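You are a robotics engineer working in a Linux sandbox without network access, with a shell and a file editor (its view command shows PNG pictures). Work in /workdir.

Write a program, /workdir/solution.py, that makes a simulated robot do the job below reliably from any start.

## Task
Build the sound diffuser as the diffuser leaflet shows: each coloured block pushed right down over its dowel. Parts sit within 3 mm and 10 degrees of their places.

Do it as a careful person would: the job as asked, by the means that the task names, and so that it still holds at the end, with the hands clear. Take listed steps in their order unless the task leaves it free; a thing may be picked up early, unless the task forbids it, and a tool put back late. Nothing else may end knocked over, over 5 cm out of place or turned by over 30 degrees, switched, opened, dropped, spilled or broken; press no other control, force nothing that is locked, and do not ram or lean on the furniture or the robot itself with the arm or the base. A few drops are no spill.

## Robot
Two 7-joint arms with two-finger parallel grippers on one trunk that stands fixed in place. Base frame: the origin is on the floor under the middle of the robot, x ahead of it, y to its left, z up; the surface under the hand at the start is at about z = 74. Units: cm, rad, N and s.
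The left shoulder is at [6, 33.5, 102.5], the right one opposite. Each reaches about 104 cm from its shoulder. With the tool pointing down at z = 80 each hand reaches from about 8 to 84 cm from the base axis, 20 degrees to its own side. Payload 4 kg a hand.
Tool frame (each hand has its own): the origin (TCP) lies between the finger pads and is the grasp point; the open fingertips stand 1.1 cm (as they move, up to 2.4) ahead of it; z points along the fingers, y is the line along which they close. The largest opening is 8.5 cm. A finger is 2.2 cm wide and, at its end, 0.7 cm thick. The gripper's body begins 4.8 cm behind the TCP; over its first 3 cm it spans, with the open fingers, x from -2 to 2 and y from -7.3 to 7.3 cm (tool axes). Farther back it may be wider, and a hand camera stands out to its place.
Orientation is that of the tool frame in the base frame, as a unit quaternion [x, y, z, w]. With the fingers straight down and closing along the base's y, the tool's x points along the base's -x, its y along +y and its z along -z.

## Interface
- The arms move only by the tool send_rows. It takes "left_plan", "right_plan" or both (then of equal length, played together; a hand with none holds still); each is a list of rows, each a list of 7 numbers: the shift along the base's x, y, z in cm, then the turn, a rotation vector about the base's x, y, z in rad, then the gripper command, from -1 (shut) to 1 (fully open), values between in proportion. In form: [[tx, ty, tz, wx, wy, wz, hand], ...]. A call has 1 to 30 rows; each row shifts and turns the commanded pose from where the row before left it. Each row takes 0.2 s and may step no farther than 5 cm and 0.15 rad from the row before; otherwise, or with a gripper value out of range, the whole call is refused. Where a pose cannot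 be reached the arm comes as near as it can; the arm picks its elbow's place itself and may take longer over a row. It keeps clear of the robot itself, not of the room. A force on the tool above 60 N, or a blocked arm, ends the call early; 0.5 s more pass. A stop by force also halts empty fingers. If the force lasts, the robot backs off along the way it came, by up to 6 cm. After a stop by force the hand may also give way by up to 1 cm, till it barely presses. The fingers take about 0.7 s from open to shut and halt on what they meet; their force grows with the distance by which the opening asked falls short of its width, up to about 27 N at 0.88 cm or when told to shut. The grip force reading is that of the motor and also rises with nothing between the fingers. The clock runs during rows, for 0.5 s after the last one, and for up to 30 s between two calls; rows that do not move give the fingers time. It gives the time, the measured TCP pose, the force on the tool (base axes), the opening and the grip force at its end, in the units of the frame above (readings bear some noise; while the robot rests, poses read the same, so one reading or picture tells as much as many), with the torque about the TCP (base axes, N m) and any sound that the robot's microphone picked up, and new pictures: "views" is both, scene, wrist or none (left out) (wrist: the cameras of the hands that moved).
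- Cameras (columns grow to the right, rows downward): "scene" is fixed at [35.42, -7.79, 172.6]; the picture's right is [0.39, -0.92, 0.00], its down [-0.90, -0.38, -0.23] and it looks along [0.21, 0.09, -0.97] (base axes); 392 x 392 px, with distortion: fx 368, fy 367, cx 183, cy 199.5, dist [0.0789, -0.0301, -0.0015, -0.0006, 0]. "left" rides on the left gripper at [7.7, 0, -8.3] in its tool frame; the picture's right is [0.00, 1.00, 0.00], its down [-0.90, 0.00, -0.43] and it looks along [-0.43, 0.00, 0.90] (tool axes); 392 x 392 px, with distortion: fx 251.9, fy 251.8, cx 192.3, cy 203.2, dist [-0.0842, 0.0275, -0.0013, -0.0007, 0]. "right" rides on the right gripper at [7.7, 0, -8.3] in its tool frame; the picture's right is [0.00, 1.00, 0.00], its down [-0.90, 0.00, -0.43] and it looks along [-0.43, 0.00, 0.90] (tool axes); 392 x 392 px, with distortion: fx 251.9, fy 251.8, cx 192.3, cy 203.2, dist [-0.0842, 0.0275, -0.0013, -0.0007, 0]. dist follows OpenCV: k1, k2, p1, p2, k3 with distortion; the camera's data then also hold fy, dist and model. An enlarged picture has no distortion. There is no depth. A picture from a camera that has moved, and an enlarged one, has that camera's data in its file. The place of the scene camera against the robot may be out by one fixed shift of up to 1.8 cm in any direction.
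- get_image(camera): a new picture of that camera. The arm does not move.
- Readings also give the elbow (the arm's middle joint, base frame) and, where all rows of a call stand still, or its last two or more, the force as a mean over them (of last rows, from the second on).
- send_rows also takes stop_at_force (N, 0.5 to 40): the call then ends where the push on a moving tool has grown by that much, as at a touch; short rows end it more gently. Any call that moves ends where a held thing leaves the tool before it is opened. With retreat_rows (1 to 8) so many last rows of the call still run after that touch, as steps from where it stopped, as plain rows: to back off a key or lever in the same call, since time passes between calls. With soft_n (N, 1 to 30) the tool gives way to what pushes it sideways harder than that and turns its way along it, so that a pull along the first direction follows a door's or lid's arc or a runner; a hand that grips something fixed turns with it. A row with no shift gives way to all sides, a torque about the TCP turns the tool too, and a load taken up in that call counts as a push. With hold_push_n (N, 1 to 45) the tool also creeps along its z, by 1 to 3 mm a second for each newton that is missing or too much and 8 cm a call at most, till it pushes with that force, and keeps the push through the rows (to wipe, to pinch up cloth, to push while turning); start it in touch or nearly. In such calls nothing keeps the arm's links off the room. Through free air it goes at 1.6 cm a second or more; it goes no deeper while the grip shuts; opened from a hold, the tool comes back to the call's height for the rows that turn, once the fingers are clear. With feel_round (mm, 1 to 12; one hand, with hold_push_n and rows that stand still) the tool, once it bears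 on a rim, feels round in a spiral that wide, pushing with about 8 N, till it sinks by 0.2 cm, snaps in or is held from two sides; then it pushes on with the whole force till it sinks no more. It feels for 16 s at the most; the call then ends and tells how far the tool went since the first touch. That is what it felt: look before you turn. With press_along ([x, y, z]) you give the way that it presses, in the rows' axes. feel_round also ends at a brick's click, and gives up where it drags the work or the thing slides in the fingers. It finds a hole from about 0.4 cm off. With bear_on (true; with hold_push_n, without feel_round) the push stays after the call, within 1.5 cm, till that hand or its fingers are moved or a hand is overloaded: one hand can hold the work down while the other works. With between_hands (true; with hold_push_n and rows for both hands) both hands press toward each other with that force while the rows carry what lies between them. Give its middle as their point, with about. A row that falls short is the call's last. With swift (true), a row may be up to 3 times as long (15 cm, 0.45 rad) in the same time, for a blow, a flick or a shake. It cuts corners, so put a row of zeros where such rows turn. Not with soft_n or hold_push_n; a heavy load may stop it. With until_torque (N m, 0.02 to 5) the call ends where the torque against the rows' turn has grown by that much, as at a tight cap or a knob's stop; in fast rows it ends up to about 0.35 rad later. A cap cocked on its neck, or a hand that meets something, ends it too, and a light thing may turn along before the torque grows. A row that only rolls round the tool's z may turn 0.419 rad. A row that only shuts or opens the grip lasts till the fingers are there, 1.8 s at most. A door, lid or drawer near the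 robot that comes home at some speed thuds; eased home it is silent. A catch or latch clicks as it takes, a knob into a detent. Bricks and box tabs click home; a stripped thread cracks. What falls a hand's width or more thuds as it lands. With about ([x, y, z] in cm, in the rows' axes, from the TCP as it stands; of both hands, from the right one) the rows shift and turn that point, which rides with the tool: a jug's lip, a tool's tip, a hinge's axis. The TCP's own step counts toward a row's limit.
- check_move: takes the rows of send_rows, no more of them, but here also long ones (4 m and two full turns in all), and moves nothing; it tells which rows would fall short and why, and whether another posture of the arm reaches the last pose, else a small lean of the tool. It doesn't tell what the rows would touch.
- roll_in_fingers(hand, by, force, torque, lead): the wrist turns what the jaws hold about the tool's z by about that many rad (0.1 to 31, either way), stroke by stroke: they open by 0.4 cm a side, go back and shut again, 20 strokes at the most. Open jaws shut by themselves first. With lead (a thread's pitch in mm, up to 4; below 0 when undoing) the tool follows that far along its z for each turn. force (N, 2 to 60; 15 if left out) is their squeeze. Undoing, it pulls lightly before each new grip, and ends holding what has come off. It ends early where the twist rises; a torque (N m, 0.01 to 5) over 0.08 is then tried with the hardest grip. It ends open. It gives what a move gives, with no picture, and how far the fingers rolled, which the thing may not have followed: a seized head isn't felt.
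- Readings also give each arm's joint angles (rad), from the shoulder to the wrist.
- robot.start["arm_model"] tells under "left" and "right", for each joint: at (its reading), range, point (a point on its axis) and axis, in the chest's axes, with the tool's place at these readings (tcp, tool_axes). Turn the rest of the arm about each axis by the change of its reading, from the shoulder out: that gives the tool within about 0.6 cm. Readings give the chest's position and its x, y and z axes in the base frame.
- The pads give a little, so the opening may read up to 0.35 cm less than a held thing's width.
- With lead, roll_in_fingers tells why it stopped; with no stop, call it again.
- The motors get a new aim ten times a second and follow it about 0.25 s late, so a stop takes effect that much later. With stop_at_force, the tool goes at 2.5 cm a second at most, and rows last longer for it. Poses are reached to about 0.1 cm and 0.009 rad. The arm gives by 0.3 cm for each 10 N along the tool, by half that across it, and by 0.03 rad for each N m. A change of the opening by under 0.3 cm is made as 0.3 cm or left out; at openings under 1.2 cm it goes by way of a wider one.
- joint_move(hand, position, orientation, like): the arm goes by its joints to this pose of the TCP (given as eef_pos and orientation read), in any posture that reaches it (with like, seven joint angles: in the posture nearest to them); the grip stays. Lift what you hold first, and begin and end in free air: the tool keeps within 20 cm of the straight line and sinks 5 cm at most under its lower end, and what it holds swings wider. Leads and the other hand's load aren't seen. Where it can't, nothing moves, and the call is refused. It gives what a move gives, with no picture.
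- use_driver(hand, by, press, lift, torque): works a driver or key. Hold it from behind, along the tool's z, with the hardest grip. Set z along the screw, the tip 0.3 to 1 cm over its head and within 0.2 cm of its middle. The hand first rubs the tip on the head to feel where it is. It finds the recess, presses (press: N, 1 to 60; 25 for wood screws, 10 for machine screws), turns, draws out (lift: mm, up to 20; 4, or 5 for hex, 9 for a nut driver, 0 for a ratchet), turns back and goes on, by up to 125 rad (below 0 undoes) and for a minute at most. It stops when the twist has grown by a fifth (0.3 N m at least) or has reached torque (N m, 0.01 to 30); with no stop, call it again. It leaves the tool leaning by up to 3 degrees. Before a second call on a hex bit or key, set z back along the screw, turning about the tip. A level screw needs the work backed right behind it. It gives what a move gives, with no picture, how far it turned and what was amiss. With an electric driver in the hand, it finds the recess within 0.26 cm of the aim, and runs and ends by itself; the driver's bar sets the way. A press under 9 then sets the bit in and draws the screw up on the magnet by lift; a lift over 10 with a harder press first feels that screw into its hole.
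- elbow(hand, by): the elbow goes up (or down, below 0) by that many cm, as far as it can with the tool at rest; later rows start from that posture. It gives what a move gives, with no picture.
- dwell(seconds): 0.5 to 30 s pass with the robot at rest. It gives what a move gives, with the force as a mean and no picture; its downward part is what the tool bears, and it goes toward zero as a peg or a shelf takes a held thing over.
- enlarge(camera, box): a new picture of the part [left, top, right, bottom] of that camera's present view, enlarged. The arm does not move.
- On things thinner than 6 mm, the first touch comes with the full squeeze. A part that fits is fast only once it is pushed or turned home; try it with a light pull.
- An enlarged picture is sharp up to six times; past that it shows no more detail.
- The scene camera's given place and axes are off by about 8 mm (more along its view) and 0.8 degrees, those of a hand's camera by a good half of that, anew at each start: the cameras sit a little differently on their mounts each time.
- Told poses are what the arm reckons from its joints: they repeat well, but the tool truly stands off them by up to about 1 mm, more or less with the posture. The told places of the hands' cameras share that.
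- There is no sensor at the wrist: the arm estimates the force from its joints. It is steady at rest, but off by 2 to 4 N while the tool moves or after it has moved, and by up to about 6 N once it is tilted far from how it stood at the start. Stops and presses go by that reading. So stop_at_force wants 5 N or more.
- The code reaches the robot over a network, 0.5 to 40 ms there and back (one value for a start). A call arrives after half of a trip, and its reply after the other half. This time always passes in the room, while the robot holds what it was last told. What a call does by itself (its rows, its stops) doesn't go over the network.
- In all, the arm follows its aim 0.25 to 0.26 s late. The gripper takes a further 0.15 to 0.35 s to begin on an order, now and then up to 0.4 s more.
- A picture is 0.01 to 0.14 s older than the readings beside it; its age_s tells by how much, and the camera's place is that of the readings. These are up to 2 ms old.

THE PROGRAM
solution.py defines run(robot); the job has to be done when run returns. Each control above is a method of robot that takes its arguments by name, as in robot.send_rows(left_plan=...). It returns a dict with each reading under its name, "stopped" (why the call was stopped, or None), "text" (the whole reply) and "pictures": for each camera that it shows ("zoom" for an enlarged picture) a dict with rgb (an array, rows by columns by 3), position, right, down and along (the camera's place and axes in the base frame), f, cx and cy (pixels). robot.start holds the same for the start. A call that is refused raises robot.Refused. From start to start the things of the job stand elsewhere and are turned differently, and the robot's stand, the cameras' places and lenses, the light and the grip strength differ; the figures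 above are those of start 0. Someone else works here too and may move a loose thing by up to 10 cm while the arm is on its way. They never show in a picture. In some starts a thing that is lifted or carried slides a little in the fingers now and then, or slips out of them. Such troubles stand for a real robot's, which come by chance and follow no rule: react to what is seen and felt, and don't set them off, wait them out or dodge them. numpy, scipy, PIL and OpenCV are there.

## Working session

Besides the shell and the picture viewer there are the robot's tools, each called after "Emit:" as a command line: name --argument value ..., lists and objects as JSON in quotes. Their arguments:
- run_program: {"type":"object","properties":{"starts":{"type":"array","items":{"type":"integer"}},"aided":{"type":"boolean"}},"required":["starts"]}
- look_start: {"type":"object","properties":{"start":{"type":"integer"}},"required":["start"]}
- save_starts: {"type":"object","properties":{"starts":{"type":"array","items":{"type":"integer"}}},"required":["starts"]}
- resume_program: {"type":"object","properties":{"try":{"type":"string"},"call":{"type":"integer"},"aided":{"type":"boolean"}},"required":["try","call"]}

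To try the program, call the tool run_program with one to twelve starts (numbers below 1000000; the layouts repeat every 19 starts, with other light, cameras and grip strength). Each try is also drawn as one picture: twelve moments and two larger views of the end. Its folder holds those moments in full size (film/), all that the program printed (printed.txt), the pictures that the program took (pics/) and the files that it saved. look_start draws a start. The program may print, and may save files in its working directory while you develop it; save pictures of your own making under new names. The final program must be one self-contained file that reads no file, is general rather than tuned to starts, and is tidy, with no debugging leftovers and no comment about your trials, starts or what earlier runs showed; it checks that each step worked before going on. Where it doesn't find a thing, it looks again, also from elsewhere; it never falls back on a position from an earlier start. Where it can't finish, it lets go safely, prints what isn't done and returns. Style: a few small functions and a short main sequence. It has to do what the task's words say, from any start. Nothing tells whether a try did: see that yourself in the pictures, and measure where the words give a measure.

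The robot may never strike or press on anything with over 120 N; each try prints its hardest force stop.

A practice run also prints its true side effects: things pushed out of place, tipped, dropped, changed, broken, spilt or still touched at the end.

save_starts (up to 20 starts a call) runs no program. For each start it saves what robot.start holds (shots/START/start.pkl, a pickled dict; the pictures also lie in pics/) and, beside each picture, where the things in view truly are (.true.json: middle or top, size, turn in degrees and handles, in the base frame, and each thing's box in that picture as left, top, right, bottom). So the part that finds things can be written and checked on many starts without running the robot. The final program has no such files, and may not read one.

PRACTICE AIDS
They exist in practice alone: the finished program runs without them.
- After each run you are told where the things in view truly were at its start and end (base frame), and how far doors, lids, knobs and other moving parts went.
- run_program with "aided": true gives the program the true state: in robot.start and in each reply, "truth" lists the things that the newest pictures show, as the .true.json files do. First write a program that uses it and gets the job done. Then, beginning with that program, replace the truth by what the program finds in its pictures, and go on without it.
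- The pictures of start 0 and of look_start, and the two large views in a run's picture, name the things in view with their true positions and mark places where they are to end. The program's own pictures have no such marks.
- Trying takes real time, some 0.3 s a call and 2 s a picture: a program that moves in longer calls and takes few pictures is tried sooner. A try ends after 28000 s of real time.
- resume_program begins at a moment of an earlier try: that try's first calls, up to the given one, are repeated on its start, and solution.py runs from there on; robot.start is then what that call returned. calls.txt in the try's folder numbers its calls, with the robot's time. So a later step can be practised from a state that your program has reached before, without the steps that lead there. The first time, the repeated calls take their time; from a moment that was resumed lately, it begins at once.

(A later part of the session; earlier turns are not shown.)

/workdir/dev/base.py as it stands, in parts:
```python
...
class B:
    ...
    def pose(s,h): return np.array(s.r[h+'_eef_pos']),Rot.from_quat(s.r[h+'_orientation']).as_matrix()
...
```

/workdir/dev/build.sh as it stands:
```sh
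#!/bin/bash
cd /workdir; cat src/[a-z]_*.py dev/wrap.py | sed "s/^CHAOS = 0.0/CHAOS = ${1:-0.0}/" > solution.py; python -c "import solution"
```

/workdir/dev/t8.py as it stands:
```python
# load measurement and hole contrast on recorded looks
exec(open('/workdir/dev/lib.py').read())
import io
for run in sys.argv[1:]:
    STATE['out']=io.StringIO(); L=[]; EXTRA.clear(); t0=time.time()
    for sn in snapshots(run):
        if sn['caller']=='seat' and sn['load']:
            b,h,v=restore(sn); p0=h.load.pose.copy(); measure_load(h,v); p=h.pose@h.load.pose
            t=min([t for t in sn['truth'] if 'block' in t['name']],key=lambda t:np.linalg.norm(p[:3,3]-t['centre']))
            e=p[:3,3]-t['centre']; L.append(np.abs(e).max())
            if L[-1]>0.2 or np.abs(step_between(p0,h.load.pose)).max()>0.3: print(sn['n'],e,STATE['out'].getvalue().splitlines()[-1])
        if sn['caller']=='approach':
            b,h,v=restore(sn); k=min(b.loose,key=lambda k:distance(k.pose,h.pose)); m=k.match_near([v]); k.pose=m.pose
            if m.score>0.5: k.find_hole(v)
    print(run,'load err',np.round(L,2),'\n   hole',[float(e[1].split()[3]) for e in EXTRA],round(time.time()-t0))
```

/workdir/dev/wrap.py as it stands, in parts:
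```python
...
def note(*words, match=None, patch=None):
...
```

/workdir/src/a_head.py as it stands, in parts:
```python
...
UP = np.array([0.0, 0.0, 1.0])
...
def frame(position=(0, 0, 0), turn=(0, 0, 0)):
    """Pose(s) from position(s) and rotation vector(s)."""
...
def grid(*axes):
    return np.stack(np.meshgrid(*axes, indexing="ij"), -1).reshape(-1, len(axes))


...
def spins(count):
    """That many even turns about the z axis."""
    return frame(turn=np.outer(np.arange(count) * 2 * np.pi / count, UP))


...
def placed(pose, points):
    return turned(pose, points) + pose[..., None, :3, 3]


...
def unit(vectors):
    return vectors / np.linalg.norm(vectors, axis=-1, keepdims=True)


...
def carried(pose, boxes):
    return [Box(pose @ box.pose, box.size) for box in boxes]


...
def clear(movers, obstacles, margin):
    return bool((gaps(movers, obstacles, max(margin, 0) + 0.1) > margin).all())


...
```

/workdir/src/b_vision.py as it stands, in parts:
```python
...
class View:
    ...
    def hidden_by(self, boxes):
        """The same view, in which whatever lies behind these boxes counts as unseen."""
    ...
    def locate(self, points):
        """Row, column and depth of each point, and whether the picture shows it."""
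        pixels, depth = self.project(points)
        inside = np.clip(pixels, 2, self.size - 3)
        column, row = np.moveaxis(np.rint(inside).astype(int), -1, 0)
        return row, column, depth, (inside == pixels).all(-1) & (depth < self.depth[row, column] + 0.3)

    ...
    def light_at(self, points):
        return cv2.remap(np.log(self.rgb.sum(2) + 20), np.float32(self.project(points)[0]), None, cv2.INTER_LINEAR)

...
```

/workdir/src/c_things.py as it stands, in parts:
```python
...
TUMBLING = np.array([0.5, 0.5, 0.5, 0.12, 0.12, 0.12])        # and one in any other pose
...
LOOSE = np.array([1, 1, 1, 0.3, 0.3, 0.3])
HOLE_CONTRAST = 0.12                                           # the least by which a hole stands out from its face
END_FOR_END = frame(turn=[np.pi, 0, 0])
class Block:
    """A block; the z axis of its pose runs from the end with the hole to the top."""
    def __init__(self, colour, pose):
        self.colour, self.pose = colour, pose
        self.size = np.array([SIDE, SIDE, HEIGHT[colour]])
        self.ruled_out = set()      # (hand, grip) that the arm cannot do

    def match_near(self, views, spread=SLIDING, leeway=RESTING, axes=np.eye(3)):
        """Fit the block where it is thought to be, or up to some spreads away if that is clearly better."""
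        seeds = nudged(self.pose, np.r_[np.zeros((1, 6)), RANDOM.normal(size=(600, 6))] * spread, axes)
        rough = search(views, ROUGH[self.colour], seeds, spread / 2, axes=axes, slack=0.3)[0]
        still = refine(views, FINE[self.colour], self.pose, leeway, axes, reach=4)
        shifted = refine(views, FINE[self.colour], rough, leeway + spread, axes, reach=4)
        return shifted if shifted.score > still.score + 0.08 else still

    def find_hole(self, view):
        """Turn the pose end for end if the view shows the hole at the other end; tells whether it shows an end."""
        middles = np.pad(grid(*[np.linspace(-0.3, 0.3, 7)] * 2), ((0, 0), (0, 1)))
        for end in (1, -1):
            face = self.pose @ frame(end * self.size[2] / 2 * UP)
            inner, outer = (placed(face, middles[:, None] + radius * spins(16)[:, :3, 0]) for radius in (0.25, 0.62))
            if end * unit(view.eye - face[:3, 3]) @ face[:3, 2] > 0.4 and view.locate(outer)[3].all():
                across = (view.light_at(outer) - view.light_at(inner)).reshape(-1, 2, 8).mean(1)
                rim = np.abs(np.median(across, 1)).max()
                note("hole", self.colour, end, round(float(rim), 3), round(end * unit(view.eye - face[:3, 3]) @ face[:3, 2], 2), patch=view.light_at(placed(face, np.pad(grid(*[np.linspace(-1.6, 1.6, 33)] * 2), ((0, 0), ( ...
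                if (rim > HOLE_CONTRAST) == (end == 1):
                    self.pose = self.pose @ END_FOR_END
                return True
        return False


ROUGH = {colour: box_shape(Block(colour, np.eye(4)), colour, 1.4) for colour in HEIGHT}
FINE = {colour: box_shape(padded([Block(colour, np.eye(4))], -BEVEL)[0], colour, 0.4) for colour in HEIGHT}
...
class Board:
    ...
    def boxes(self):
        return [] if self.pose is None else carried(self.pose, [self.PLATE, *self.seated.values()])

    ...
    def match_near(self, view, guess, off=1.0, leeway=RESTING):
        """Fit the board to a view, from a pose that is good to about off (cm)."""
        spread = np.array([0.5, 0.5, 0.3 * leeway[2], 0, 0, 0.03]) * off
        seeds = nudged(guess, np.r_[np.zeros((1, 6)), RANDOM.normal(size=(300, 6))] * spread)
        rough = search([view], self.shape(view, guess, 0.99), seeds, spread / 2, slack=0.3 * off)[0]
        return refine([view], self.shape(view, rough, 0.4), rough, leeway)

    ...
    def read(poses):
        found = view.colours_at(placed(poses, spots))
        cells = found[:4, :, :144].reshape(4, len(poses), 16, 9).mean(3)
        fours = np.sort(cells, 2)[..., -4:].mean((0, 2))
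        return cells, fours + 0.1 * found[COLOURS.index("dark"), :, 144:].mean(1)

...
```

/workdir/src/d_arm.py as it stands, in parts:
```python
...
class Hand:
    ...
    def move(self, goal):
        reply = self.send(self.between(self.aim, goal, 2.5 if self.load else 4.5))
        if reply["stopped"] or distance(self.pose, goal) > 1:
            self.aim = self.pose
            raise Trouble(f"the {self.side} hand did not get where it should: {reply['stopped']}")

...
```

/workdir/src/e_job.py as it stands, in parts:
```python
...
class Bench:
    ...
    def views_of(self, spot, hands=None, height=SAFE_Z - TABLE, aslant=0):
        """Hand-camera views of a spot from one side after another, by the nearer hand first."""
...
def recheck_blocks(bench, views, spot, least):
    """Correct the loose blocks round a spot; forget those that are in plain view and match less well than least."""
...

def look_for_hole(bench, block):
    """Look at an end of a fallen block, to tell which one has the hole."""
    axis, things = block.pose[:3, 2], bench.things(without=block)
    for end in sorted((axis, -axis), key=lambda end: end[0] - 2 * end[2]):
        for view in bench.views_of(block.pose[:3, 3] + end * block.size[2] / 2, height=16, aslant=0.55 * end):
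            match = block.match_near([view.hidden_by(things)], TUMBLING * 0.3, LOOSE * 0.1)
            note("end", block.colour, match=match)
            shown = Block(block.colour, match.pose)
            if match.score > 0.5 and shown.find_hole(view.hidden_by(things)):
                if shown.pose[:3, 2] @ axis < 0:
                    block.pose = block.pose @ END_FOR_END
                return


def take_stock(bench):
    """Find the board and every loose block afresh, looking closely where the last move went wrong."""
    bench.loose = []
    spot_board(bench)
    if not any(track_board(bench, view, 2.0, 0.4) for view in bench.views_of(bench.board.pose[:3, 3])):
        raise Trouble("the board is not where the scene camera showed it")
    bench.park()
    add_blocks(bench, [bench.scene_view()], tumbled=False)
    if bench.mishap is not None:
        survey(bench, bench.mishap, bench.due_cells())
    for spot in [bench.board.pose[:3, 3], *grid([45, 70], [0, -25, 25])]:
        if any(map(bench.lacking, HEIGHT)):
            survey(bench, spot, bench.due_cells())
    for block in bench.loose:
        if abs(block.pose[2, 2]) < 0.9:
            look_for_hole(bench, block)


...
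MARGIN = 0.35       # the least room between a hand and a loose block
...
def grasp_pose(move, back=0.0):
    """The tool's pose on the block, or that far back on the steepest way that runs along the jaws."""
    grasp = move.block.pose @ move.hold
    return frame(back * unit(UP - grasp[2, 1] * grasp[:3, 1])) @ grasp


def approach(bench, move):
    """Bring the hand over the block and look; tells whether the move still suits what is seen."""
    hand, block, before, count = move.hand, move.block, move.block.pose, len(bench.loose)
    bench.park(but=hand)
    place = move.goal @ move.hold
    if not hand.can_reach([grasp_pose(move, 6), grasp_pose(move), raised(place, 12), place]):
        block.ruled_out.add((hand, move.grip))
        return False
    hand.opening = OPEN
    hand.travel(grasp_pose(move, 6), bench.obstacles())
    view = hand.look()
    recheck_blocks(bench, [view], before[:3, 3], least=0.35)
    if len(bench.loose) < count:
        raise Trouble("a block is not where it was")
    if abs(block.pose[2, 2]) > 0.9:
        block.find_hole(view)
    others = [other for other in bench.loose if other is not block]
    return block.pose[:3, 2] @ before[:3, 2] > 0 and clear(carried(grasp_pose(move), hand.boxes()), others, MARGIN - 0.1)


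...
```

```bash
cd /workdir && python - <<'EOF'
p='/workdir/src/c_things.py'; s=open(p).read()
i=s.index('    def find_hole'); j=s.index('ROUGH = {')
s=s[:i]+'''    def hole_end(self, view):
        """Whether the view tells that the hole is at the pose's top (1) or bottom (-1); 0 if it shows neither end."""
        middles = np.pad(grid(*[np.linspace(-0.3, 0.3, 7)] * 2), ((0, 0), (0, 1)))
        for end in (1, -1):
            face = self.pose @ frame(end * self.size[2] / 2 * UP)
            rings = [placed(face, middles[:, None] + radius * spins(16)[:, :3, 0]) for radius in (0.2, 0.62, 1.04)]
            if end * unit(view.eye - face[:3, 3]) @ face[:3, 2] > 0.4 and view.locate(rings[2])[3].all():
                steps = np.diff([view.light_at(ring) for ring in rings], axis=0).reshape(2, -1, 2, 8).mean(2)
                rim, beyond = np.abs(np.median(steps, 2))       # a shadow has no sharp rim
                note("hole", self.colour, end, round(float((rim - beyond).max()), 3), round(end * unit(view.eye - face[:3, 3]) @ face[:3, 2], 2), patch=view.light_at(placed(face, np.pad(grid(*[np.linspace(-1.6, 1.6, 33)] * 2), ((0, 0), (0, 1)))).reshape(33, 33, 3)))
                return end if (rim - beyond).max() > HOLE_CONTRAST else -end
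        return 0


'''+s[j:]
s=s.replace("HOLE_CONTRAST = 0.12 ","HOLE_CONTRAST = 0.10 ")
open(p,'w').write(s)
p='/workdir/src/e_job.py'; s=open(p).read()
i=s.index('def look_for_hole'); j=s.index('def take_stock')
s=s[:i]+'''def look_for_hole(bench, block):
    """Look at an end of a fallen block, and turn its pose end for end if the hole is at the other one."""
    axis, things = block.pose[:3, 2], bench.things(without=block)
    for end in sorted((axis, -axis), key=lambda end: end[0] - 2 * end[2]):
        for view in bench.views_of(block.pose[:3, 3] + end * block.size[2] / 2, height=16, aslant=0.55 * end):
            match = block.match_near([view.hidden_by(things)], TUMBLING * 0.3, LOOSE * 0.1)
            note("end", block.colour, match=match)
            hole = match.score > 0.5 and Block(block.colour, match.pose).hole_end(view.hidden_by(things))
            if hole == 1:
                block.pose = block.pose @ END_FOR_END
            if hole:
                return


'''+s[j:]
s=s.replace('''    if abs(block.pose[2, 2]) > 0.9:
        block.find_hole(view)
    others = [other for other in bench.loose if other is not block]
    return block.pose[:3, 2] @ before[:3, 2] > 0 and clear(carried(grasp_pose(move), hand.boxes()), others, MARGIN - 0.1)
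''','''    if not block.looked_over and block.hole_end(view) == 1:
        look_for_hole(bench, block)
        return False
    return clear(carried(grasp_pose(move), hand.boxes()), [other for other in bench.loose if other is not block], MARGIN - 0.1)
''').replace('''    axis, things = block.pose[:3, 2], bench.things(without=block)
''','''    axis, things, block.looked_over = block.pose[:3, 2], bench.things(without=block), True
''').replace("hand, block, before, count = move.hand, move.block, move.block.pose, len(bench.loose)","hand, block, count = move.hand, move.block, len(bench.loose)").replace("recheck_blocks(bench, [view], before[:3, 3], least=0.35)","recheck_blocks(bench, [view], block.pose[:3, 3], least=0.35)")
open(p,'w').write(s)
p='/workdir/src/c_things.py'; s=open(p).read()
s=s.replace('''        self.ruled_out = set()      # (hand, grip) that the arm cannot do
''','''        self.ruled_out = set()      # (hand, grip) that the arm cannot do
        self.looked_over = False    # for its hole
''')
open(p,'w').write(s)
EOF
sed -i 's/k.find_hole(v)/k.hole_end(v)/' dev/t8.py; python dev/t8.py 8:5 8:1 8:9 8:14 | grep hole; dev/build.sh
```

```text
   hole [0.073, 0.036, 0.027, 0.054, 0.062, 0.066, 0.022, 0.042, 0.011, 0.047, 0.05, 0.06, 0.035, 0.107, 0.018, 0.047, 0.037, 0.028, 0.039, 0.046] 4
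   hole [0.037, 0.057, 0.064, 0.03, 0.034, 0.04, 0.023, 0.047, 0.036, 0.037, 0.035, 0.065, 0.042, 0.022, 0.038, 0.076] 3
   hole [0.037, 0.051, 0.009, 0.018, 0.021, 0.065, 0.022, 0.014, 0.041, 0.054, 0.088, 0.051, 0.021, 0.054, 0.014, 0.035] 3
   hole [0.065, 0.053, 0.063, 0.033, 0.027, 0.055, 0.015, 0.044, 0.026, 0.058, 0.049, 0.09, 0.076, 0.048, 0.006, 0.047, 0.021, 0.044] 3
```

Emit:
run_program --starts '[3,4,6,7,8,10,11,12]' --aided true

```text
start 3: the program ran to its end; ended at 611 s after 370 calls; force stops 0; side effects: none; picture: runs/009_start3/film.png
truly, at the start (base frame, cm): diffuser backboard middle [68.5, -10.3, 75.3], turned -179.0 degrees; yellow block middle [55.2, 15.9, 75.2], turned -112.0 degrees; yellow block middle [56.0, 6.0, 75.2], turned -90.0 degrees; yellow block middle [55.2, -24.9, 75.2], turned -94.0 degrees; yellow block middle [51.1, -35.5, 75.2], turned 116.0 degrees; red block middle [62.9, 15.4, 76.5], turned -88.0 degrees; red block middle [54.7, -8.6, 76.5], turned -109.0 degrees; red block middle [62.2, -25.5, 76.5], turned -86.0 degrees; red block middle [64.6, -34.4, 76.5], turned -111.0 degrees; teal block middle [70.3, 13.3, 77.7], turned -84.0 degrees; teal block middle [70.0, 5.9, 77.7], turned -92.0 degrees; teal block middle [72.1, -24.3, 77.7], turned -88.0 degrees; teal block middle [72.4, -37.1, 77.7], turned 10.0 degrees; white block middle [74.8, 20.5, 79.0], turned 28.0 degrees; white block middle [82.0, 3.7, 79.0], turned -91.0 degrees; white block middle [82.7, -22.1, 79.0], turned -63.0 degrees
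truly, at the end (base frame, cm): diffuser backboard middle [68.5, -10.2, 75.3], turned -180.0 degrees; yellow block middle [70.6, -8.9, 76.4], turned -90.0 degrees; yellow block middle [62.3, -4.7, 76.4], turned -89.0 degrees; yellow block middle [74.8, -17.1, 76.4], turned -89.0 degrees; yellow block middle [66.5, -13.0, 76.4], turned -179.0 degrees; red block middle [74.7, -4.7, 77.7], turned -89.0 degrees; red block middle [66.5, -8.9, 77.7], turned -89.0 degrees; red block middle [62.3, -17.2, 77.7], turned -89.0 degrees; red block middle [70.6, -13.0, 77.7], turned -89.0 degrees; teal block middle [66.4, -4.7, 78.9], turned -90.0 degrees; teal block middle [74.7, -8.8, 78.9], turned -89.0 degrees; teal block middle [62.3, -13.0, 78.9], turned -89.0 degrees; teal block middle [70.6, -17.1, 78.9], turned 91.0 degrees; white block middle [62.3, -8.9, 80.2], turned 0.0 degrees; white block middle [70.6, -4.7, 80.2], turned -90.0 degrees; white block middle [74.8, -13.0, 80.2], turned -89.0 degrees
141s the fingers missed the yellow block
611s the diffuser is built
done 610.9 cpu 32 calls 371

start 4: the program ran to its end; ended at 543 s after 342 calls; force stops 0; side effects: none; picture: runs/009_start4/film.png
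truly, at the start (base frame, cm): diffuser backboard middle [67.2, -1.6, 75.3], turned 174.0 degrees; yellow block middle [50.8, 25.6, 75.2], turned -72.0 degrees; yellow block middle [50.9, 15.9, 75.2], turned -101.0 degrees; yellow block middle [46.4, -11.3, 75.2], turned -81.0 degrees; yellow block middle [47.4, -24.0, 75.2], turned -138.0 degrees; red block middle [60.3, 25.1, 76.5], turned -142.0 degrees; red block middle [49.4, 3.0, 76.5], turned -84.0 degrees; red block middle [58.7, -16.7, 76.5], turned -85.0 degrees; red block middle [60.4, -27.0, 76.5], turned -94.0 degrees; teal block middle [67.8, 23.8, 77.7], turned -103.0 degrees; teal block middle [65.5, 15.4, 77.7], turned -102.0 degrees; teal block middle [65.9, -16.4, 77.7], turned -120.0 degrees; teal block middle [66.6, -29.5, 77.7], turned -108.0 degrees; white block middle [75.0, 23.2, 79.0], turned -110.0 degrees; white block middle [77.2, 14.6, 79.0], turned -87.0 degrees; white block middle [75.8, -16.3, 79.0], turned -101.0 degrees
truly, at the end (base frame, cm): diffuser backboard middle [67.0, -1.5, 75.3], turned 174.0 degrees; yellow block middle [61.4, 4.6, 76.4], turned -96.0 degrees; yellow block middle [69.2, -0.4, 76.4], turned -96.0 degrees; yellow block middle [72.5, -9.1, 76.4], turned -95.0 degrees; yellow block middle [64.6, -4.1, 76.4], turned -95.0 degrees; red block middle [73.8, 3.3, 77.7], turned 174.0 degrees; red block middle [65.1, 0.1, 77.7], turned -96.0 degrees; red block middle [60.1, -7.7, 77.7], turned -96.0 degrees; red block middle [68.8, -4.5, 77.7], turned -95.0 degrees; teal block middle [73.4, -0.8, 78.9], turned -96.0 degrees; teal block middle [65.5, 4.2, 78.9], turned -96.0 degrees; teal block middle [60.5, -3.6, 78.9], turned -96.0 degrees; teal block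 middle [68.4, -8.6, 78.9], turned -96.0 degrees; white block middle [60.9, 0.4, 80.2], turned 174.0 degrees; white block middle [69.7, 3.8, 80.2], turned -95.0 degrees; white block middle [72.9, -5.0, 80.2], turned -96.0 degrees
543s the diffuser is built
done 542.9 cpu 27 calls 343

start 6: the program ran to its end; ended at 522 s after 323 calls; force stops 0; side effects: none; picture: runs/009_start6/film.png
truly, at the start (base frame, cm): diffuser backboard middle [64.0, -1.2, 75.3], turned 175.0 degrees; yellow block middle [42.2, 21.9, 75.2], turned -15.0 degrees; yellow block middle [50.1, 16.8, 75.2], turned -95.0 degrees; yellow block middle [47.9, -8.3, 75.2], turned -66.0 degrees; yellow block middle [50.0, -34.1, 75.2], turned -43.0 degrees; red block middle [58.6, 22.8, 76.5], turned -80.0 degrees; red block middle [47.0, 3.9, 76.5], turned -72.0 degrees; red block middle [59.0, -16.7, 76.5], turned -83.0 degrees; red block middle [49.5, -23.4, 76.5], turned -97.0 degrees; teal block middle [66.5, 24.0, 77.7], turned -104.0 degrees; teal block middle [66.4, 16.0, 77.7], turned -94.0 degrees; teal block middle [65.6, -17.4, 77.7], turned -95.0 degrees; teal block middle [67.6, -24.3, 77.7], turned -94.0 degrees; white block middle [78.7, 27.1, 79.0], turned -137.0 degrees; white block middle [74.3, 14.6, 79.0], turned -115.0 degrees; white block middle [78.1, -19.4, 79.0], turned -92.0 degrees
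truly, at the end (base frame, cm): diffuser backboard middle [64.0, -1.2, 75.3], turned 175.0 degrees; yellow block middle [58.3, 4.9, 76.4], turned -6.0 degrees; yellow block middle [66.2, 0.0, 76.4], turned -96.0 degrees; yellow block middle [61.7, -3.8, 76.4], turned -96.0 degrees; yellow block middle [69.6, -8.7, 76.4], turned -96.0 degrees; red block middle [70.7, 3.7, 77.7], turned -95.0 degrees; red block middle [62.1, 0.4, 77.7], turned -96.0 degrees; red block middle [65.8, -4.2, 77.7], turned -96.0 degrees; red block middle [57.1, -7.5, 77.7], turned -96.0 degrees; teal block middle [62.4, 4.5, 78.9], turned 175.0 degrees; teal block middle [70.3, -0.4, 78.9], turned -95.0 degrees; teal block middle [65.4, -8.3, 78.9], turned -96.0 degrees; teal block middle [57.5, -3.4, 78.9], turned -6.0 degrees; white block middle [66.6, 4.1, 80.2], turned 175.0 degrees; white block middle [57.9, 0.7, 80.2], turned 174.0 degrees; white block middle [70.0, -4.5, 80.2], turned -96.0 degrees
522s the diffuser is built
done 521.9 cpu 25 calls 324

start 7: the program ran to its end; ended at 2802 s after 1566 calls; force stops 0; side effects: none; picture: runs/009_start7/film.png
truly, at the start (base frame, cm): diffuser backboard middle [66.0, -1.4, 75.3], turned -85.0 degrees; yellow block middle [44.1, 17.7, 75.2], turned -67.0 degrees; yellow block middle [52.8, 18.8, 75.2], turned -119.0 degrees; yellow block middle [51.8, -18.6, 75.2], turned -83.0 degrees; yellow block middle [52.3, -24.7, 75.2], turned -178.0 degrees; red block middle [65.1, 29.4, 76.5], turned -1.0 degrees; red block middle [47.4, 3.1, 76.5], turned -105.0 degrees; red block middle [58.7, -21.0, 76.5], turned -99.0 degrees; red block middle [64.9, -25.2, 76.5], turned -172.0 degrees; teal block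 middle [67.9, 22.4, 77.7], turned -91.0 degrees; teal block middle [68.8, 15.5, 77.7], turned -84.0 degrees; teal block middle [70.9, -17.3, 77.7], turned -106.0 degrees; teal block middle [72.0, -26.7, 77.7], turned -69.0 degrees; white block middle [75.4, 24.6, 79.0], turned -71.0 degrees; white block middle [76.4, 15.5, 79.0], turned -106.0 degrees; white block middle [77.5, -19.4, 79.0], turned -106.0 degrees
truly, at the end (base frame, cm): diffuser backboard middle [65.9, -1.4, 75.3], turned -85.0 degrees; yellow block middle [64.4, 0.6, 76.4], turned -85.0 degrees; yellow block middle [72.3, 5.5, 76.4], turned -86.0 degrees; yellow block middle [68.9, -3.2, 76.4], turned -85.0 degrees; yellow block middle [61.0, -8.1, 76.4], turned -175.0 degrees; red block middle [65.1, 29.4, 76.5], turned -1.0 degrees; red block middle [47.4, 3.1, 76.5], turned -105.0 degrees; red block middle [64.7, -3.6, 77.7], turned -85.0 degrees; red block middle [64.9, -25.2, 76.5], turned -172.0 degrees; teal block middle [67.9, 22.4, 77.7], turned -91.0 degrees; teal block middle [68.8, 15.5, 77.7], turned -84.0 degrees; teal block middle [70.9, -17.3, 77.7], turned -106.0 degrees; teal block middle [72.0, -26.7, 77.7], turned -69.0 degrees; white block middle [75.4, 24.6, 79.0], turned -71.0 degrees; white block middle [76.4, 15.5, 79.0], turned -106.0 degrees; white block middle [77.5, -19.4, 79.0], turned -106.0 degrees
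67s the fingers missed the yellow block
239s a block is not where it was
442s a block is not where it was
659s a block is not where it was
870s a block is not where it was
1082s a block is not where it was
1286s a block is not where it was
1497s a block is not where it was
1715s a block is not where it was
1926s a block is not where it was
2147s a block is not where it was
2364s a block is not where it was
2578s a block is not where it was
2796s a block is not where it was
2802s not done: no block sits in these cells (column, row): [(0, 0), (0, 1), (0, 2), (1, 0), (1, 2), (1, 3), (2, 0), (2, 3), (3, 1), (3, 2), (3, 3)]
done 2802.3 cpu 862 calls 1567

start 8: the program ran to its end; ended at 508 s after 324 calls; force stops 0; side effects: none; picture: runs/009_start8/film.png
truly, at the start (base frame, cm): diffuser backboard middle [49.5, -0.4, 75.3], turned 175.0 degrees; yellow block middle [46.9, 18.6, 75.2], turned -83.0 degrees; yellow block middle [56.4, 17.7, 75.2], turned -113.0 degrees; yellow block middle [50.8, -16.8, 75.2], turned -93.0 degrees; yellow block middle [58.8, -17.7, 75.2], turned -77.0 degrees; red block middle [64.0, 22.5, 76.5], turned -109.0 degrees; red block middle [63.3, 14.5, 76.5], turned -77.0 degrees; red block middle [66.5, -13.0, 76.5], turned -108.0 degrees; red block middle [62.9, -25.9, 76.5], turned -81.0 degrees; teal block middle [70.6, 20.1, 77.7], turned -81.0 degrees; teal block middle [65.3, 7.0, 77.7], turned -129.0 degrees; teal block middle [75.6, -12.2, 77.7], turned -65.0 degrees; teal block middle [70.8, -20.2, 77.7], turned -51.0 degrees; white block middle [78.7, 20.8, 79.0], turned -86.0 degrees; white block middle [76.1, 10.9, 79.0], turned 2.0 degrees; white block middle [71.6, -4.5, 79.0], turned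 16.0 degrees
truly, at the end (base frame, cm): diffuser backboard middle [49.4, -0.4, 75.3], turned 175.0 degrees; yellow block middle [43.7, 5.7, 76.4], turned -95.0 degrees; yellow block middle [51.6, 0.8, 76.4], turned -95.0 degrees; yellow block middle [47.1, -3.0, 76.4], turned -95.0 degrees; yellow block middle [55.0, -7.9, 76.4], turned -95.0 degrees; red block middle [47.5, 1.2, 77.7], turned -95.0 degrees; red block middle [56.1, 4.6, 77.7], turned 174.0 degrees; red block middle [51.2, -3.3, 77.7], turned -95.0 degrees; red block middle [42.6, -6.7, 77.7], turned -4.0 degrees; teal block middle [47.9, 5.3, 78.9], turned -95.0 degrees; teal block middle [55.7, 0.5, 78.9], turned 175.0 degrees; teal block middle [43.0, -2.6, 78.9], turned 85.0 degrees; teal block middle [50.8, -7.4, 78.9], turned -5.0 degrees; white block middle [52.0, 4.9, 80.2], turned -95.0 degrees; white block middle [43.4, 1.6, 80.2], turned -5.0 degrees; white block middle [55.4, -3.7, 80.2], turned -5.0 degrees
508s the diffuser is built
done 508.5 cpu 26 calls 325

start 10: the program ran to its end; ended at 789 s after 476 calls; force stops 0; side effects: none; picture: runs/009_start10/film.png
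truly, at the start (base frame, cm): diffuser backboard middle [66.5, -1.3, 75.3], turned -91.0 degrees; yellow block middle [45.5, 23.1, 75.2], turned -114.0 degrees; yellow block middle [44.6, -0.6, 75.2], turned -94.0 degrees; yellow block middle [54.5, -18.0, 75.2], turned 175.0 degrees; yellow block middle [49.7, -26.1, 75.2], turned -91.0 degrees; red block middle [59.9, 22.5, 76.5], turned -99.0 degrees; red block middle [50.0, 5.3, 76.5], turned -91.0 degrees; red block middle [61.0, -17.9, 76.5], turned -105.0 degrees; red block middle [59.2, -28.1, 76.5], turned -118.0 degrees; teal block middle [69.6, 26.5, 77.7], turned -74.0 degrees; teal block middle [66.5, 17.6, 77.7], turned -77.0 degrees; teal block middle [67.8, -16.8, 77.7], turned -112.0 degrees; teal block middle [74.3, -27.1, 77.7], turned -66.0 degrees; white block middle [76.2, 22.8, 79.0], turned 16.0 degrees; white block middle [77.1, 15.8, 79.0], turned -74.0 degrees; white block middle [75.9, -16.6, 79.0], turned -83.0 degrees
truly, at the end (base frame, cm): diffuser backboard middle [66.6, 0.4, 75.3], turned -98.0 degrees; yellow block middle [74.4, 5.6, 76.4], turned -97.0 degrees; yellow block middle [65.6, 2.6, 76.4], turned -98.0 degrees; yellow block middle [60.3, -5.0, 76.4], turned -99.0 degrees; yellow block middle [69.1, -2.0, 76.4], turned -96.0 degrees; red block middle [69.7, 2.0, 77.7], turned -97.0 degrees; red block middle [62.0, 7.3, 77.7], turned -97.0 degrees; red block middle [65.0, -1.5, 77.7], turned -98.0 degrees; red block middle [72.7, -6.7, 77.7], turned -98.0 degrees; teal block middle [73.8, 1.5, 78.9], turned -96.0 degrees; teal block middle [66.1, 6.8, 78.9], turned -97.0 degrees; teal block middle [60.9, -0.9, 78.9], turned -98.0 degrees; teal block middle [68.6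, -6.2, 78.9], turned -8.0 degrees; white block middle [61.5, 3.2, 80.2], turned -8.0 degrees; white block middle [73.2, -2.6, 80.2], turned -97.0 degrees; white block middle [64.5, -5.6, 80.2], turned -98.0 degrees
113s the fingers missed the yellow block
453s the white block slipped out of the fingers
487s the right hand did not get where it should: None
519s the right hand did not get where it should: None
789s the diffuser is built
done 788.9 cpu 52 calls 477

start 11: the program ran to its end; ended at 532 s after 324 calls; force stops 0; side effects: none; picture: runs/009_start11/film.png
truly, at the start (base frame, cm): diffuser backboard middle [61.7, -6.1, 75.3], turned -89.0 degrees; yellow block middle [46.7, 19.2, 75.2], turned -122.0 degrees; yellow block middle [46.9, 11.9, 75.2], turned -100.0 degrees; yellow block middle [44.8, -21.2, 75.2], turned -118.0 degrees; yellow block middle [50.0, -31.2, 75.2], turned 58.0 degrees; red block middle [54.6, 17.2, 76.5], turned -117.0 degrees; red block middle [64.7, 9.2, 76.5], turned -74.0 degrees; red block middle [58.6, -21.7, 76.5], turned -85.0 degrees; red block middle [59.1, -29.3, 76.5], turned 156.0 degrees; teal block middle [65.5, 19.1, 77.7], turned 69.0 degrees; teal block middle [77.4, -3.4, 77.7], turned -171.0 degrees; teal block middle [65.5, -21.0, 77.7], turned 149.0 degrees; teal block middle [67.4, -30.9, 77.7], turned -67.0 degrees; white block middle [74.2, 21.8, 79.0], turned -82.0 degrees; white block middle [74.6, 13.8, 79.0], turned -127.0 degrees; white block middle [73.5, -19.6, 79.0], turned -76.0 degrees
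truly, at the end (base frame, cm): diffuser backboard middle [61.7, -6.1, 75.3], turned -89.0 degrees; yellow block middle [68.5, 0.3, 76.4], turned -89.0 degrees; yellow block middle [60.3, -4.1, 76.4], turned 1.0 degrees; yellow block middle [56.3, -12.4, 76.4], turned -89.0 degrees; yellow block middle [64.5, -8.1, 76.4], turned 91.0 degrees; red block middle [56.1, 0.0, 77.7], turned -180.0 degrees; red block middle [64.5, -4.0, 77.7], turned -89.0 degrees; red block middle [60.4, -8.2, 77.7], turned -89.0 degrees; red block middle [68.7, -12.2, 77.7], turned 91.0 degrees; teal block middle [60.2, 0.1, 78.9], turned 1.0 degrees; teal block middle [68.6, -3.9, 78.9], turned -179.0 degrees; teal block middle [64.6, -12.3, 78.9], turned -179.0 degrees; teal block middle [56.2, -8.3, 78.9], turned 1.0 degrees; white block middle [64.4, 0.2, 80.2], turned -89.0 degrees; white block middle [56.1, -4.1, 80.2], turned -179.0 degrees; white block middle [68.7, -8.1, 80.2], turned -89.0 degrees
532s the diffuser is built
done 532.2 cpu 26 calls 325

start 12: the program ran to its end; ended at 638 s after 387 calls; force stops 0; side effects: none; picture: runs/009_start12/film.png
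truly, at the start (base frame, cm): diffuser backboard middle [55.5, -11.0, 75.3], turned 179.0 degrees; yellow block middle [40.3, 8.2, 75.2], turned 4.0 degrees; yellow block middle [54.4, 10.8, 75.2], turned -79.0 degrees; yellow block middle [52.5, -25.2, 75.2], turned -74.0 degrees; yellow block middle [40.3, -21.3, 75.2], turned -110.0 degrees; red block middle [60.8, 13.9, 76.5], turned -80.0 degrees; red block middle [61.9, 3.3, 76.5], turned 115.0 degrees; red block middle [69.0, -19.4, 76.5], turned -79.0 degrees; red block middle [60.5, -25.5, 76.5], turned -110.0 degrees; teal block middle [67.6, 9.8, 77.7], turned -90.0 degrees; teal block middle [73.6, 2.8, 77.7], turned 38.0 degrees; teal block middle [69.3, -26.0, 77.7], turned -119.0 degrees; teal block middle [67.5, -35.1, 77.7], turned -61.0 degrees; white block middle [74.7, 11.4, 79.0], turned 157.0 degrees; white block middle [77.9, -5.0, 79.0], turned -117.0 degrees; white block middle [78.0, -22.5, 79.0], turned -71.0 degrees
truly, at the end (base frame, cm): diffuser backboard middle [55.5, -10.4, 75.3], turned 178.0 degrees; yellow block middle [57.7, -9.1, 76.4], turned -2.0 degrees; yellow block middle [49.6, -4.6, 76.4], turned -92.0 degrees; yellow block middle [61.5, -17.6, 76.4], turned -93.0 degrees; yellow block middle [53.4, -13.1, 76.4], turned -93.0 degrees; red block middle [53.5, -8.9, 77.7], turned -92.0 degrees; red block middle [62.0, -5.1, 77.7], turned 88.0 degrees; red block middle [57.5, -13.3, 77.7], turned -2.0 degrees; red block middle [49.0, -17.0, 77.7], turned -93.0 degrees; teal block middle [53.7, -4.8, 78.9], turned -92.0 degrees; teal block middle [61.8, -9.3, 78.9], turned 178.0 degrees; teal block middle [49.2, -12.9, 78.9], turned -93.0 degrees; teal block middle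 [57.3, -17.4, 78.9], turned -1.0 degrees; white block middle [57.9, -4.9, 80.2], turned 177.0 degrees; white block middle [61.6, -13.4, 80.2], turned -92.0 degrees; white block middle [49.4, -8.7, 80.2], turned 88.0 degrees
397s the teal block slipped out of the fingers
638s the diffuser is built
done 637.8 cpu 34 calls 388
```

```bash
cd /workdir; sed -n '/224\.\|23[0-9]\./,$p' runs/009_start7/notes.txt | awk '$2>228 && $2<445' | cut -c1-170 | grep -v " cell " | head -70
```

```text
 154  232.7 board [ 0.031 -0.018  0.001] s0.89 v0.88 at [65.92 -1.23 75.19] -84.7 | d [ 0.02  0.17 -0.11] tilt0
 154  232.7 MOVE left red (0, 0) 1.7 0
 158  239.0 recheck red [ 0.03 -0.21 -0.  ] s0.90 v1.00 at [65.25 29.44 76.5 ] 88.4 | r [ 0.15  0.04 -0.  ] tilt0
 158  239.0 recheck teal [ 0.03 -0.2  -0.02] s0.93 v1.00 at [68.   22.43 77.75] -1.2 | t [0.1  0.03 0.05] tilt0
 158  239.0 recheck teal [-0.01 -0.23  0.  ] s0.87 v0.37 at [68.89 15.45 77.75] 5.8 | t [ 0.09 -0.05  0.05] tilt0
 158  239.0 recheck white [ 0.04 -0.27 -0.  ] s0.26 v0.84 at [75.46 24.62 79.  ] 18.6 | w [ 0.06  0.02 -0.  ] tilt0
 158  239.0 !!!! a block is not where it was
 165  245.5 scene board s0.93 v1.00 at [65.89 -1.23 75.2 ] -84.8 | d [-0.01  0.17 -0.1 ] tilt0
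 168  252.2 board [-0.066 -0.015 -0.   ] s0.89 v1.00 at [65.94 -1.21 75.18] -84.8 | d [ 0.04  0.19 -0.12] tilt0
 170  255.3 found red lean 0 s0.89 v1.00 at [65.22 29.64 76.5 ] -1.5 | r [ 0.12  0.24 -0.  ] tilt0
 170  255.3 found red lean 0 s0.87 v1.00 at [ 64.93 -25.2   76.5 ] 8.9 | r [ 0.03 -0.   -0.  ] tilt0
 170  255.3 found red lean 0 s0.85 v1.00 at [47.39  3.28 76.5 ] 76.3 | r [-0.01  0.18  0.  ] tilt0
 170  255.3 found teal lean 0 s0.90 v1.00 at [67.97 22.63 77.75] -0.3 | t [0.07 0.23 0.05] tilt0
 170  255.3 found teal lean 0 s0.90 v1.00 at [ 71.01 -17.15  77.75] 72.8 | t [0.11 0.15 0.05] tilt0
 170  255.3 found teal lean 0 s0.89 v1.00 at [ 72.12 -26.67  77.75] 22.1 | t [0.12 0.03 0.05] tilt0
 170  255.3 found teal lean 0 s0.88 v1.00 at [68.89 15.67 77.75] 5.8 | t [0.09 0.17 0.05] tilt0
 170  255.3 found white lean 0 s0.83 v0.99 at [76.51 15.72 79.  ] 73.6 | w [0.11 0.22 0.  ] tilt0
 170  255.3 found white lean 0 s0.83 v0.99 at [75.42 24.89 79.  ] 18.6 | w [ 0.02  0.29 -0.  ] tilt0
 170  255.3 found white lean 0 s0.83 v1.00 at [ 64.55 -36.29  79.  ] 51.1 | r [ -0.35 -11.09   2.5 ] tilt0
 170  255.3 found white lean 0 s0.67 v0.90 at [ 77.66 -19.33  79.  ] 73.0 | w [0.16 0.07 0.  ] tilt0
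 182  270.1 recheck red [ 0.04 -0.23 -0.  ] s0.82 v1.00 at [65.26 29.41 76.49] -1.6 | r [ 0.16  0.01 -0.01] tilt0
 182  270.1 recheck teal [ 0.05 -0.27 -0.02] s0.86 v1.00 at [68.02 22.37 77.75] -1.7 | t [ 0.12 -0.03  0.05] tilt0
 182  270.1 recheck teal [ 0.01 -0.22  0.  ] s0.85 v0.85 at [68.9  15.46 77.75] 5.9 | t [ 0.1  -0.04  0.05] tilt0
 182  270.1 recheck white [ 0.04 -0.29 -0.01] s0.38 v0.97 at [75.46 24.6  79.01] 18.3 | w [0.06 0.   0.01] tilt0
 182  270.1 found white lean 77 s0.80 v0.12 at [87.95 30.59 87.85] 180.0 | w [12.55  5.99  8.85] tilt0
 182  270.1 found white lean 83 s0.79 v0.09 at [90.92 31.1  85.66] 179.8 | w [15.52  6.5   6.66] tilt0
 182  270.1 found white lean 58 s0.73 v0.13 at [88.52 29.74 87.43] 179.9 | w [13.12  5.14  8.43] tilt0
 182  270.1 found white lean 85 s0.76 v0.10 at [87.29 28.22 88.35] 180.0 | w [11.89  3.62  9.35] tilt0
 182  270.1 found white lean 72 s0.76 v0.10 at [91.4  29.35 85.26] -38.0 | w [16.    4.75  6.26] tilt0
 182  270.1 found white lean 0 s0.38 v0.97 at [75.46 24.6  79.01] 18.3 | w [0.06 0.   0.01] tilt0
 182  270.1 found white lean 72 s0.76 v0.07 at [87.59 29.29 88.14] -36.8 | w [12.19  4.69  9.14] tilt0
 182  270.1 found white lean 55 s0.63 v0.15 at [86.11 29.51 89.23] 179.9 | w [10.71  4.91 10.23] tilt0
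 182  270.1 found white lean 72 s0.56 v0.05 at [89.41 26.   86.78] -36.8 | w [14.01  1.4   7.78] tilt0
 195  294.0 found white lean 0 s0.91 v0.22 at [75.39 24.84 79.  ] 18.6 | w [-0.01  0.24 -0.  ] tilt0
 195  294.0 found white lean 90 s0.57 v0.19 at [74.44 27.68 76.  ] 132.7 | w [-0.96  3.08 -3.  ] tilt0
 195  294.0 found white lean 90 s0.57 v0.19 at [74.44 27.68 76.  ] 132.9 | w [-0.96  3.08 -3.  ] tilt0
 195  294.0 found white lean 0 s0.47 v0.16 at [77.68 27.38 79.  ] 15.4 | w [2.28 2.78 0.  ] tilt0
 195  294.0 found white lean 90 s0.46 v0.17 at [79.78 30.06 76.  ] -133.5 | w [ 4.38  5.46 -3.  ] tilt0
 195  294.0 found white lean 90 s0.36 v0.25 at [77.11 27.02 76.  ] 172.3 | w [ 1.71  2.42 -3.  ] tilt0
 195  294.0 found white lean 90 s0.45 v0.10 at [80.06 33.38 76.  ] 169.0 | w [ 4.66  8.78 -3.  ] tilt0
 195  294.0 found white lean 90 s0.39 v0.12 at [76.95 29.91 76.  ] -38.5 | w [ 1.55  5.31 -3.  ] tilt0
 195  294.0 found white lean 90 s0.37 v0.15 at [83.74 33.08 76.  ] 165.2 | w [ 8.34  8.48 -3.  ] tilt0
 208  316.9 recheck red [ 0.12 -0.23 -0.02] s0.83 v1.00 at [47.5   3.05 76.49] 75.2 | r [ 0.1  -0.05 -0.01] tilt0
 221  339.6 found white lean 92 s0.59 v0.09 at [ 73.14 -19.9   86.8 ] 10.8 | t [ 2.24 -2.6   9.1 ] tilt0
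 221  339.6 found white lean 38 s0.46 v0.10 at [ 68.86 -19.97  88.23] -89.9 | t [-2.04 -2.67 10.53] tilt0
 221  339.6 found white lean 90 s0.43 v0.11 at [ 70.45 -19.76  84.77] 91.5 | t [-0.45 -2.46  7.07] tilt0
 234  361.1 found white lean 0 s0.72 v0.12 at [76.31 24.58 79.  ] 20.3 | w [ 0.91 -0.02 -0.  ] tilt0
 234  361.1 found white lean 0 s0.70 v0.13 at [75.55 24.49 79.  ] 19.4 | w [ 0.15 -0.11 -0.  ] tilt0
 234  361.1 found white lean 1 s0.64 v0.14 at [76.07 24.55 78.59] 20.0 | w [ 0.67 -0.05 -0.41] tilt0
 234  361.1 found white lean 23 s0.64 v0.11 at [76.93 24.55 79.02] 20.2 | w [ 1.53 -0.05  0.02] tilt0
 234  361.1 found white lean 8 s0.59 v0.13 at [72.07 24.44 83.18] 95.3 | w [-3.33 -0.16  4.18] tilt0
 234  361.1 found white lean 32 s0.55 v0.14 at [74.21 24.34 80.38] 20.5 | w [-1.19 -0.26  1.38] tilt0
 234  361.1 found white lean 58 s0.50 v0.17 at [74.97 24.11 80.73] -176.5 | w [-0.43 -0.49  1.73] tilt0
 234  361.1 found white lean 50 s0.50 v0.14 at [75.35 24.42 80.58] 25.0 | w [-0.05 -0.18  1.58] tilt0
 234  361.1 found white lean 90 s0.49 v0.14 at [79.82 25.25 76.  ] -92.0 | w [ 4.42  0.65 -3.  ] tilt0
 234  361.1 found white lean 90 s0.44 v0.17 at [77.79 24.89 76.  ] 154.0 | w [ 2.39  0.29 -3.  ] tilt0
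 234  361.1 found white lean 90 s0.42 v0.14 at [81.7 25.4 76. ] 81.9 | w [ 6.3  0.8 -3. ] tilt0
 246  383.5 found white lean 0 s0.84 v0.37 at [75.54 24.7  78.99] 18.5 | w [ 0.14  0.1  -0.01] tilt0
 246  383.5 found white lean 0 s0.84 v0.37 at [75.54 24.7  78.99] 18.5 | w [ 0.14  0.1  -0.01] tilt0
 246  383.5 found white lean 0 s0.76 v0.37 at [75.62 24.82 78.8 ] 18.3 | w [ 0.22  0.22 -0.2 ] tilt0
 246  383.5 found white lean 0 s0.76 v0.37 at [75.59 24.77 78.87] 18.4 | w [ 0.19  0.17 -0.13] tilt0
 246  383.5 found white lean 0 s0.76 v0.37 at [75.56 24.73 78.93] 18.4 | w [ 0.16  0.13 -0.07] tilt0
 246  383.5 found white lean 20 s0.51 v0.30 at [76.05 25.7  79.16] 110.5 | w [0.65 1.1  0.16] tilt0
 259  407.1 recheck red [-0.11  0.08 -0.01] s0.86 v1.00 at [ 64.82 -25.12  76.49] 8.5 | r [-0.08  0.08 -0.01] tilt0
 259  407.1 recheck teal [-0.11  0.03  0.02] s0.89 v1.00 at [ 70.89 -17.12  77.74] 74.1 | t [-0.01  0.18  0.04] tilt0
 259  407.1 recheck teal [-0.12  0.1  -0.01] s0.90 v1.00 at [ 71.99 -26.57  77.74] 21.3 | t [-0.01  0.13  0.04] tilt0
 259  407.1 recheck white [-0.15  0.09 -0.01] s0.92 v1.00 at [ 64.4  -36.2   78.98] 50.8 | r [ -0.5  -11.     2.48] tilt0
 259  407.1 recheck white [-0.16  0.06  0.02] s0.89 v0.99 at [ 77.5  -19.27  79.  ] 74.2 | w [-0.    0.13 -0.  ] tilt0
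 259  407.1 found white lean 66 s0.36 v0.28 at [ 91.63 -28.72  87.77] -44.4 | w [14.13 -9.32  8.77] tilt0
 259  407.1 found white lean 55 s0.45 v0.15 at [ 80.26 -50.96  85.42] -180.0 | t [  8.26 -24.26   7.72] tilt0
```

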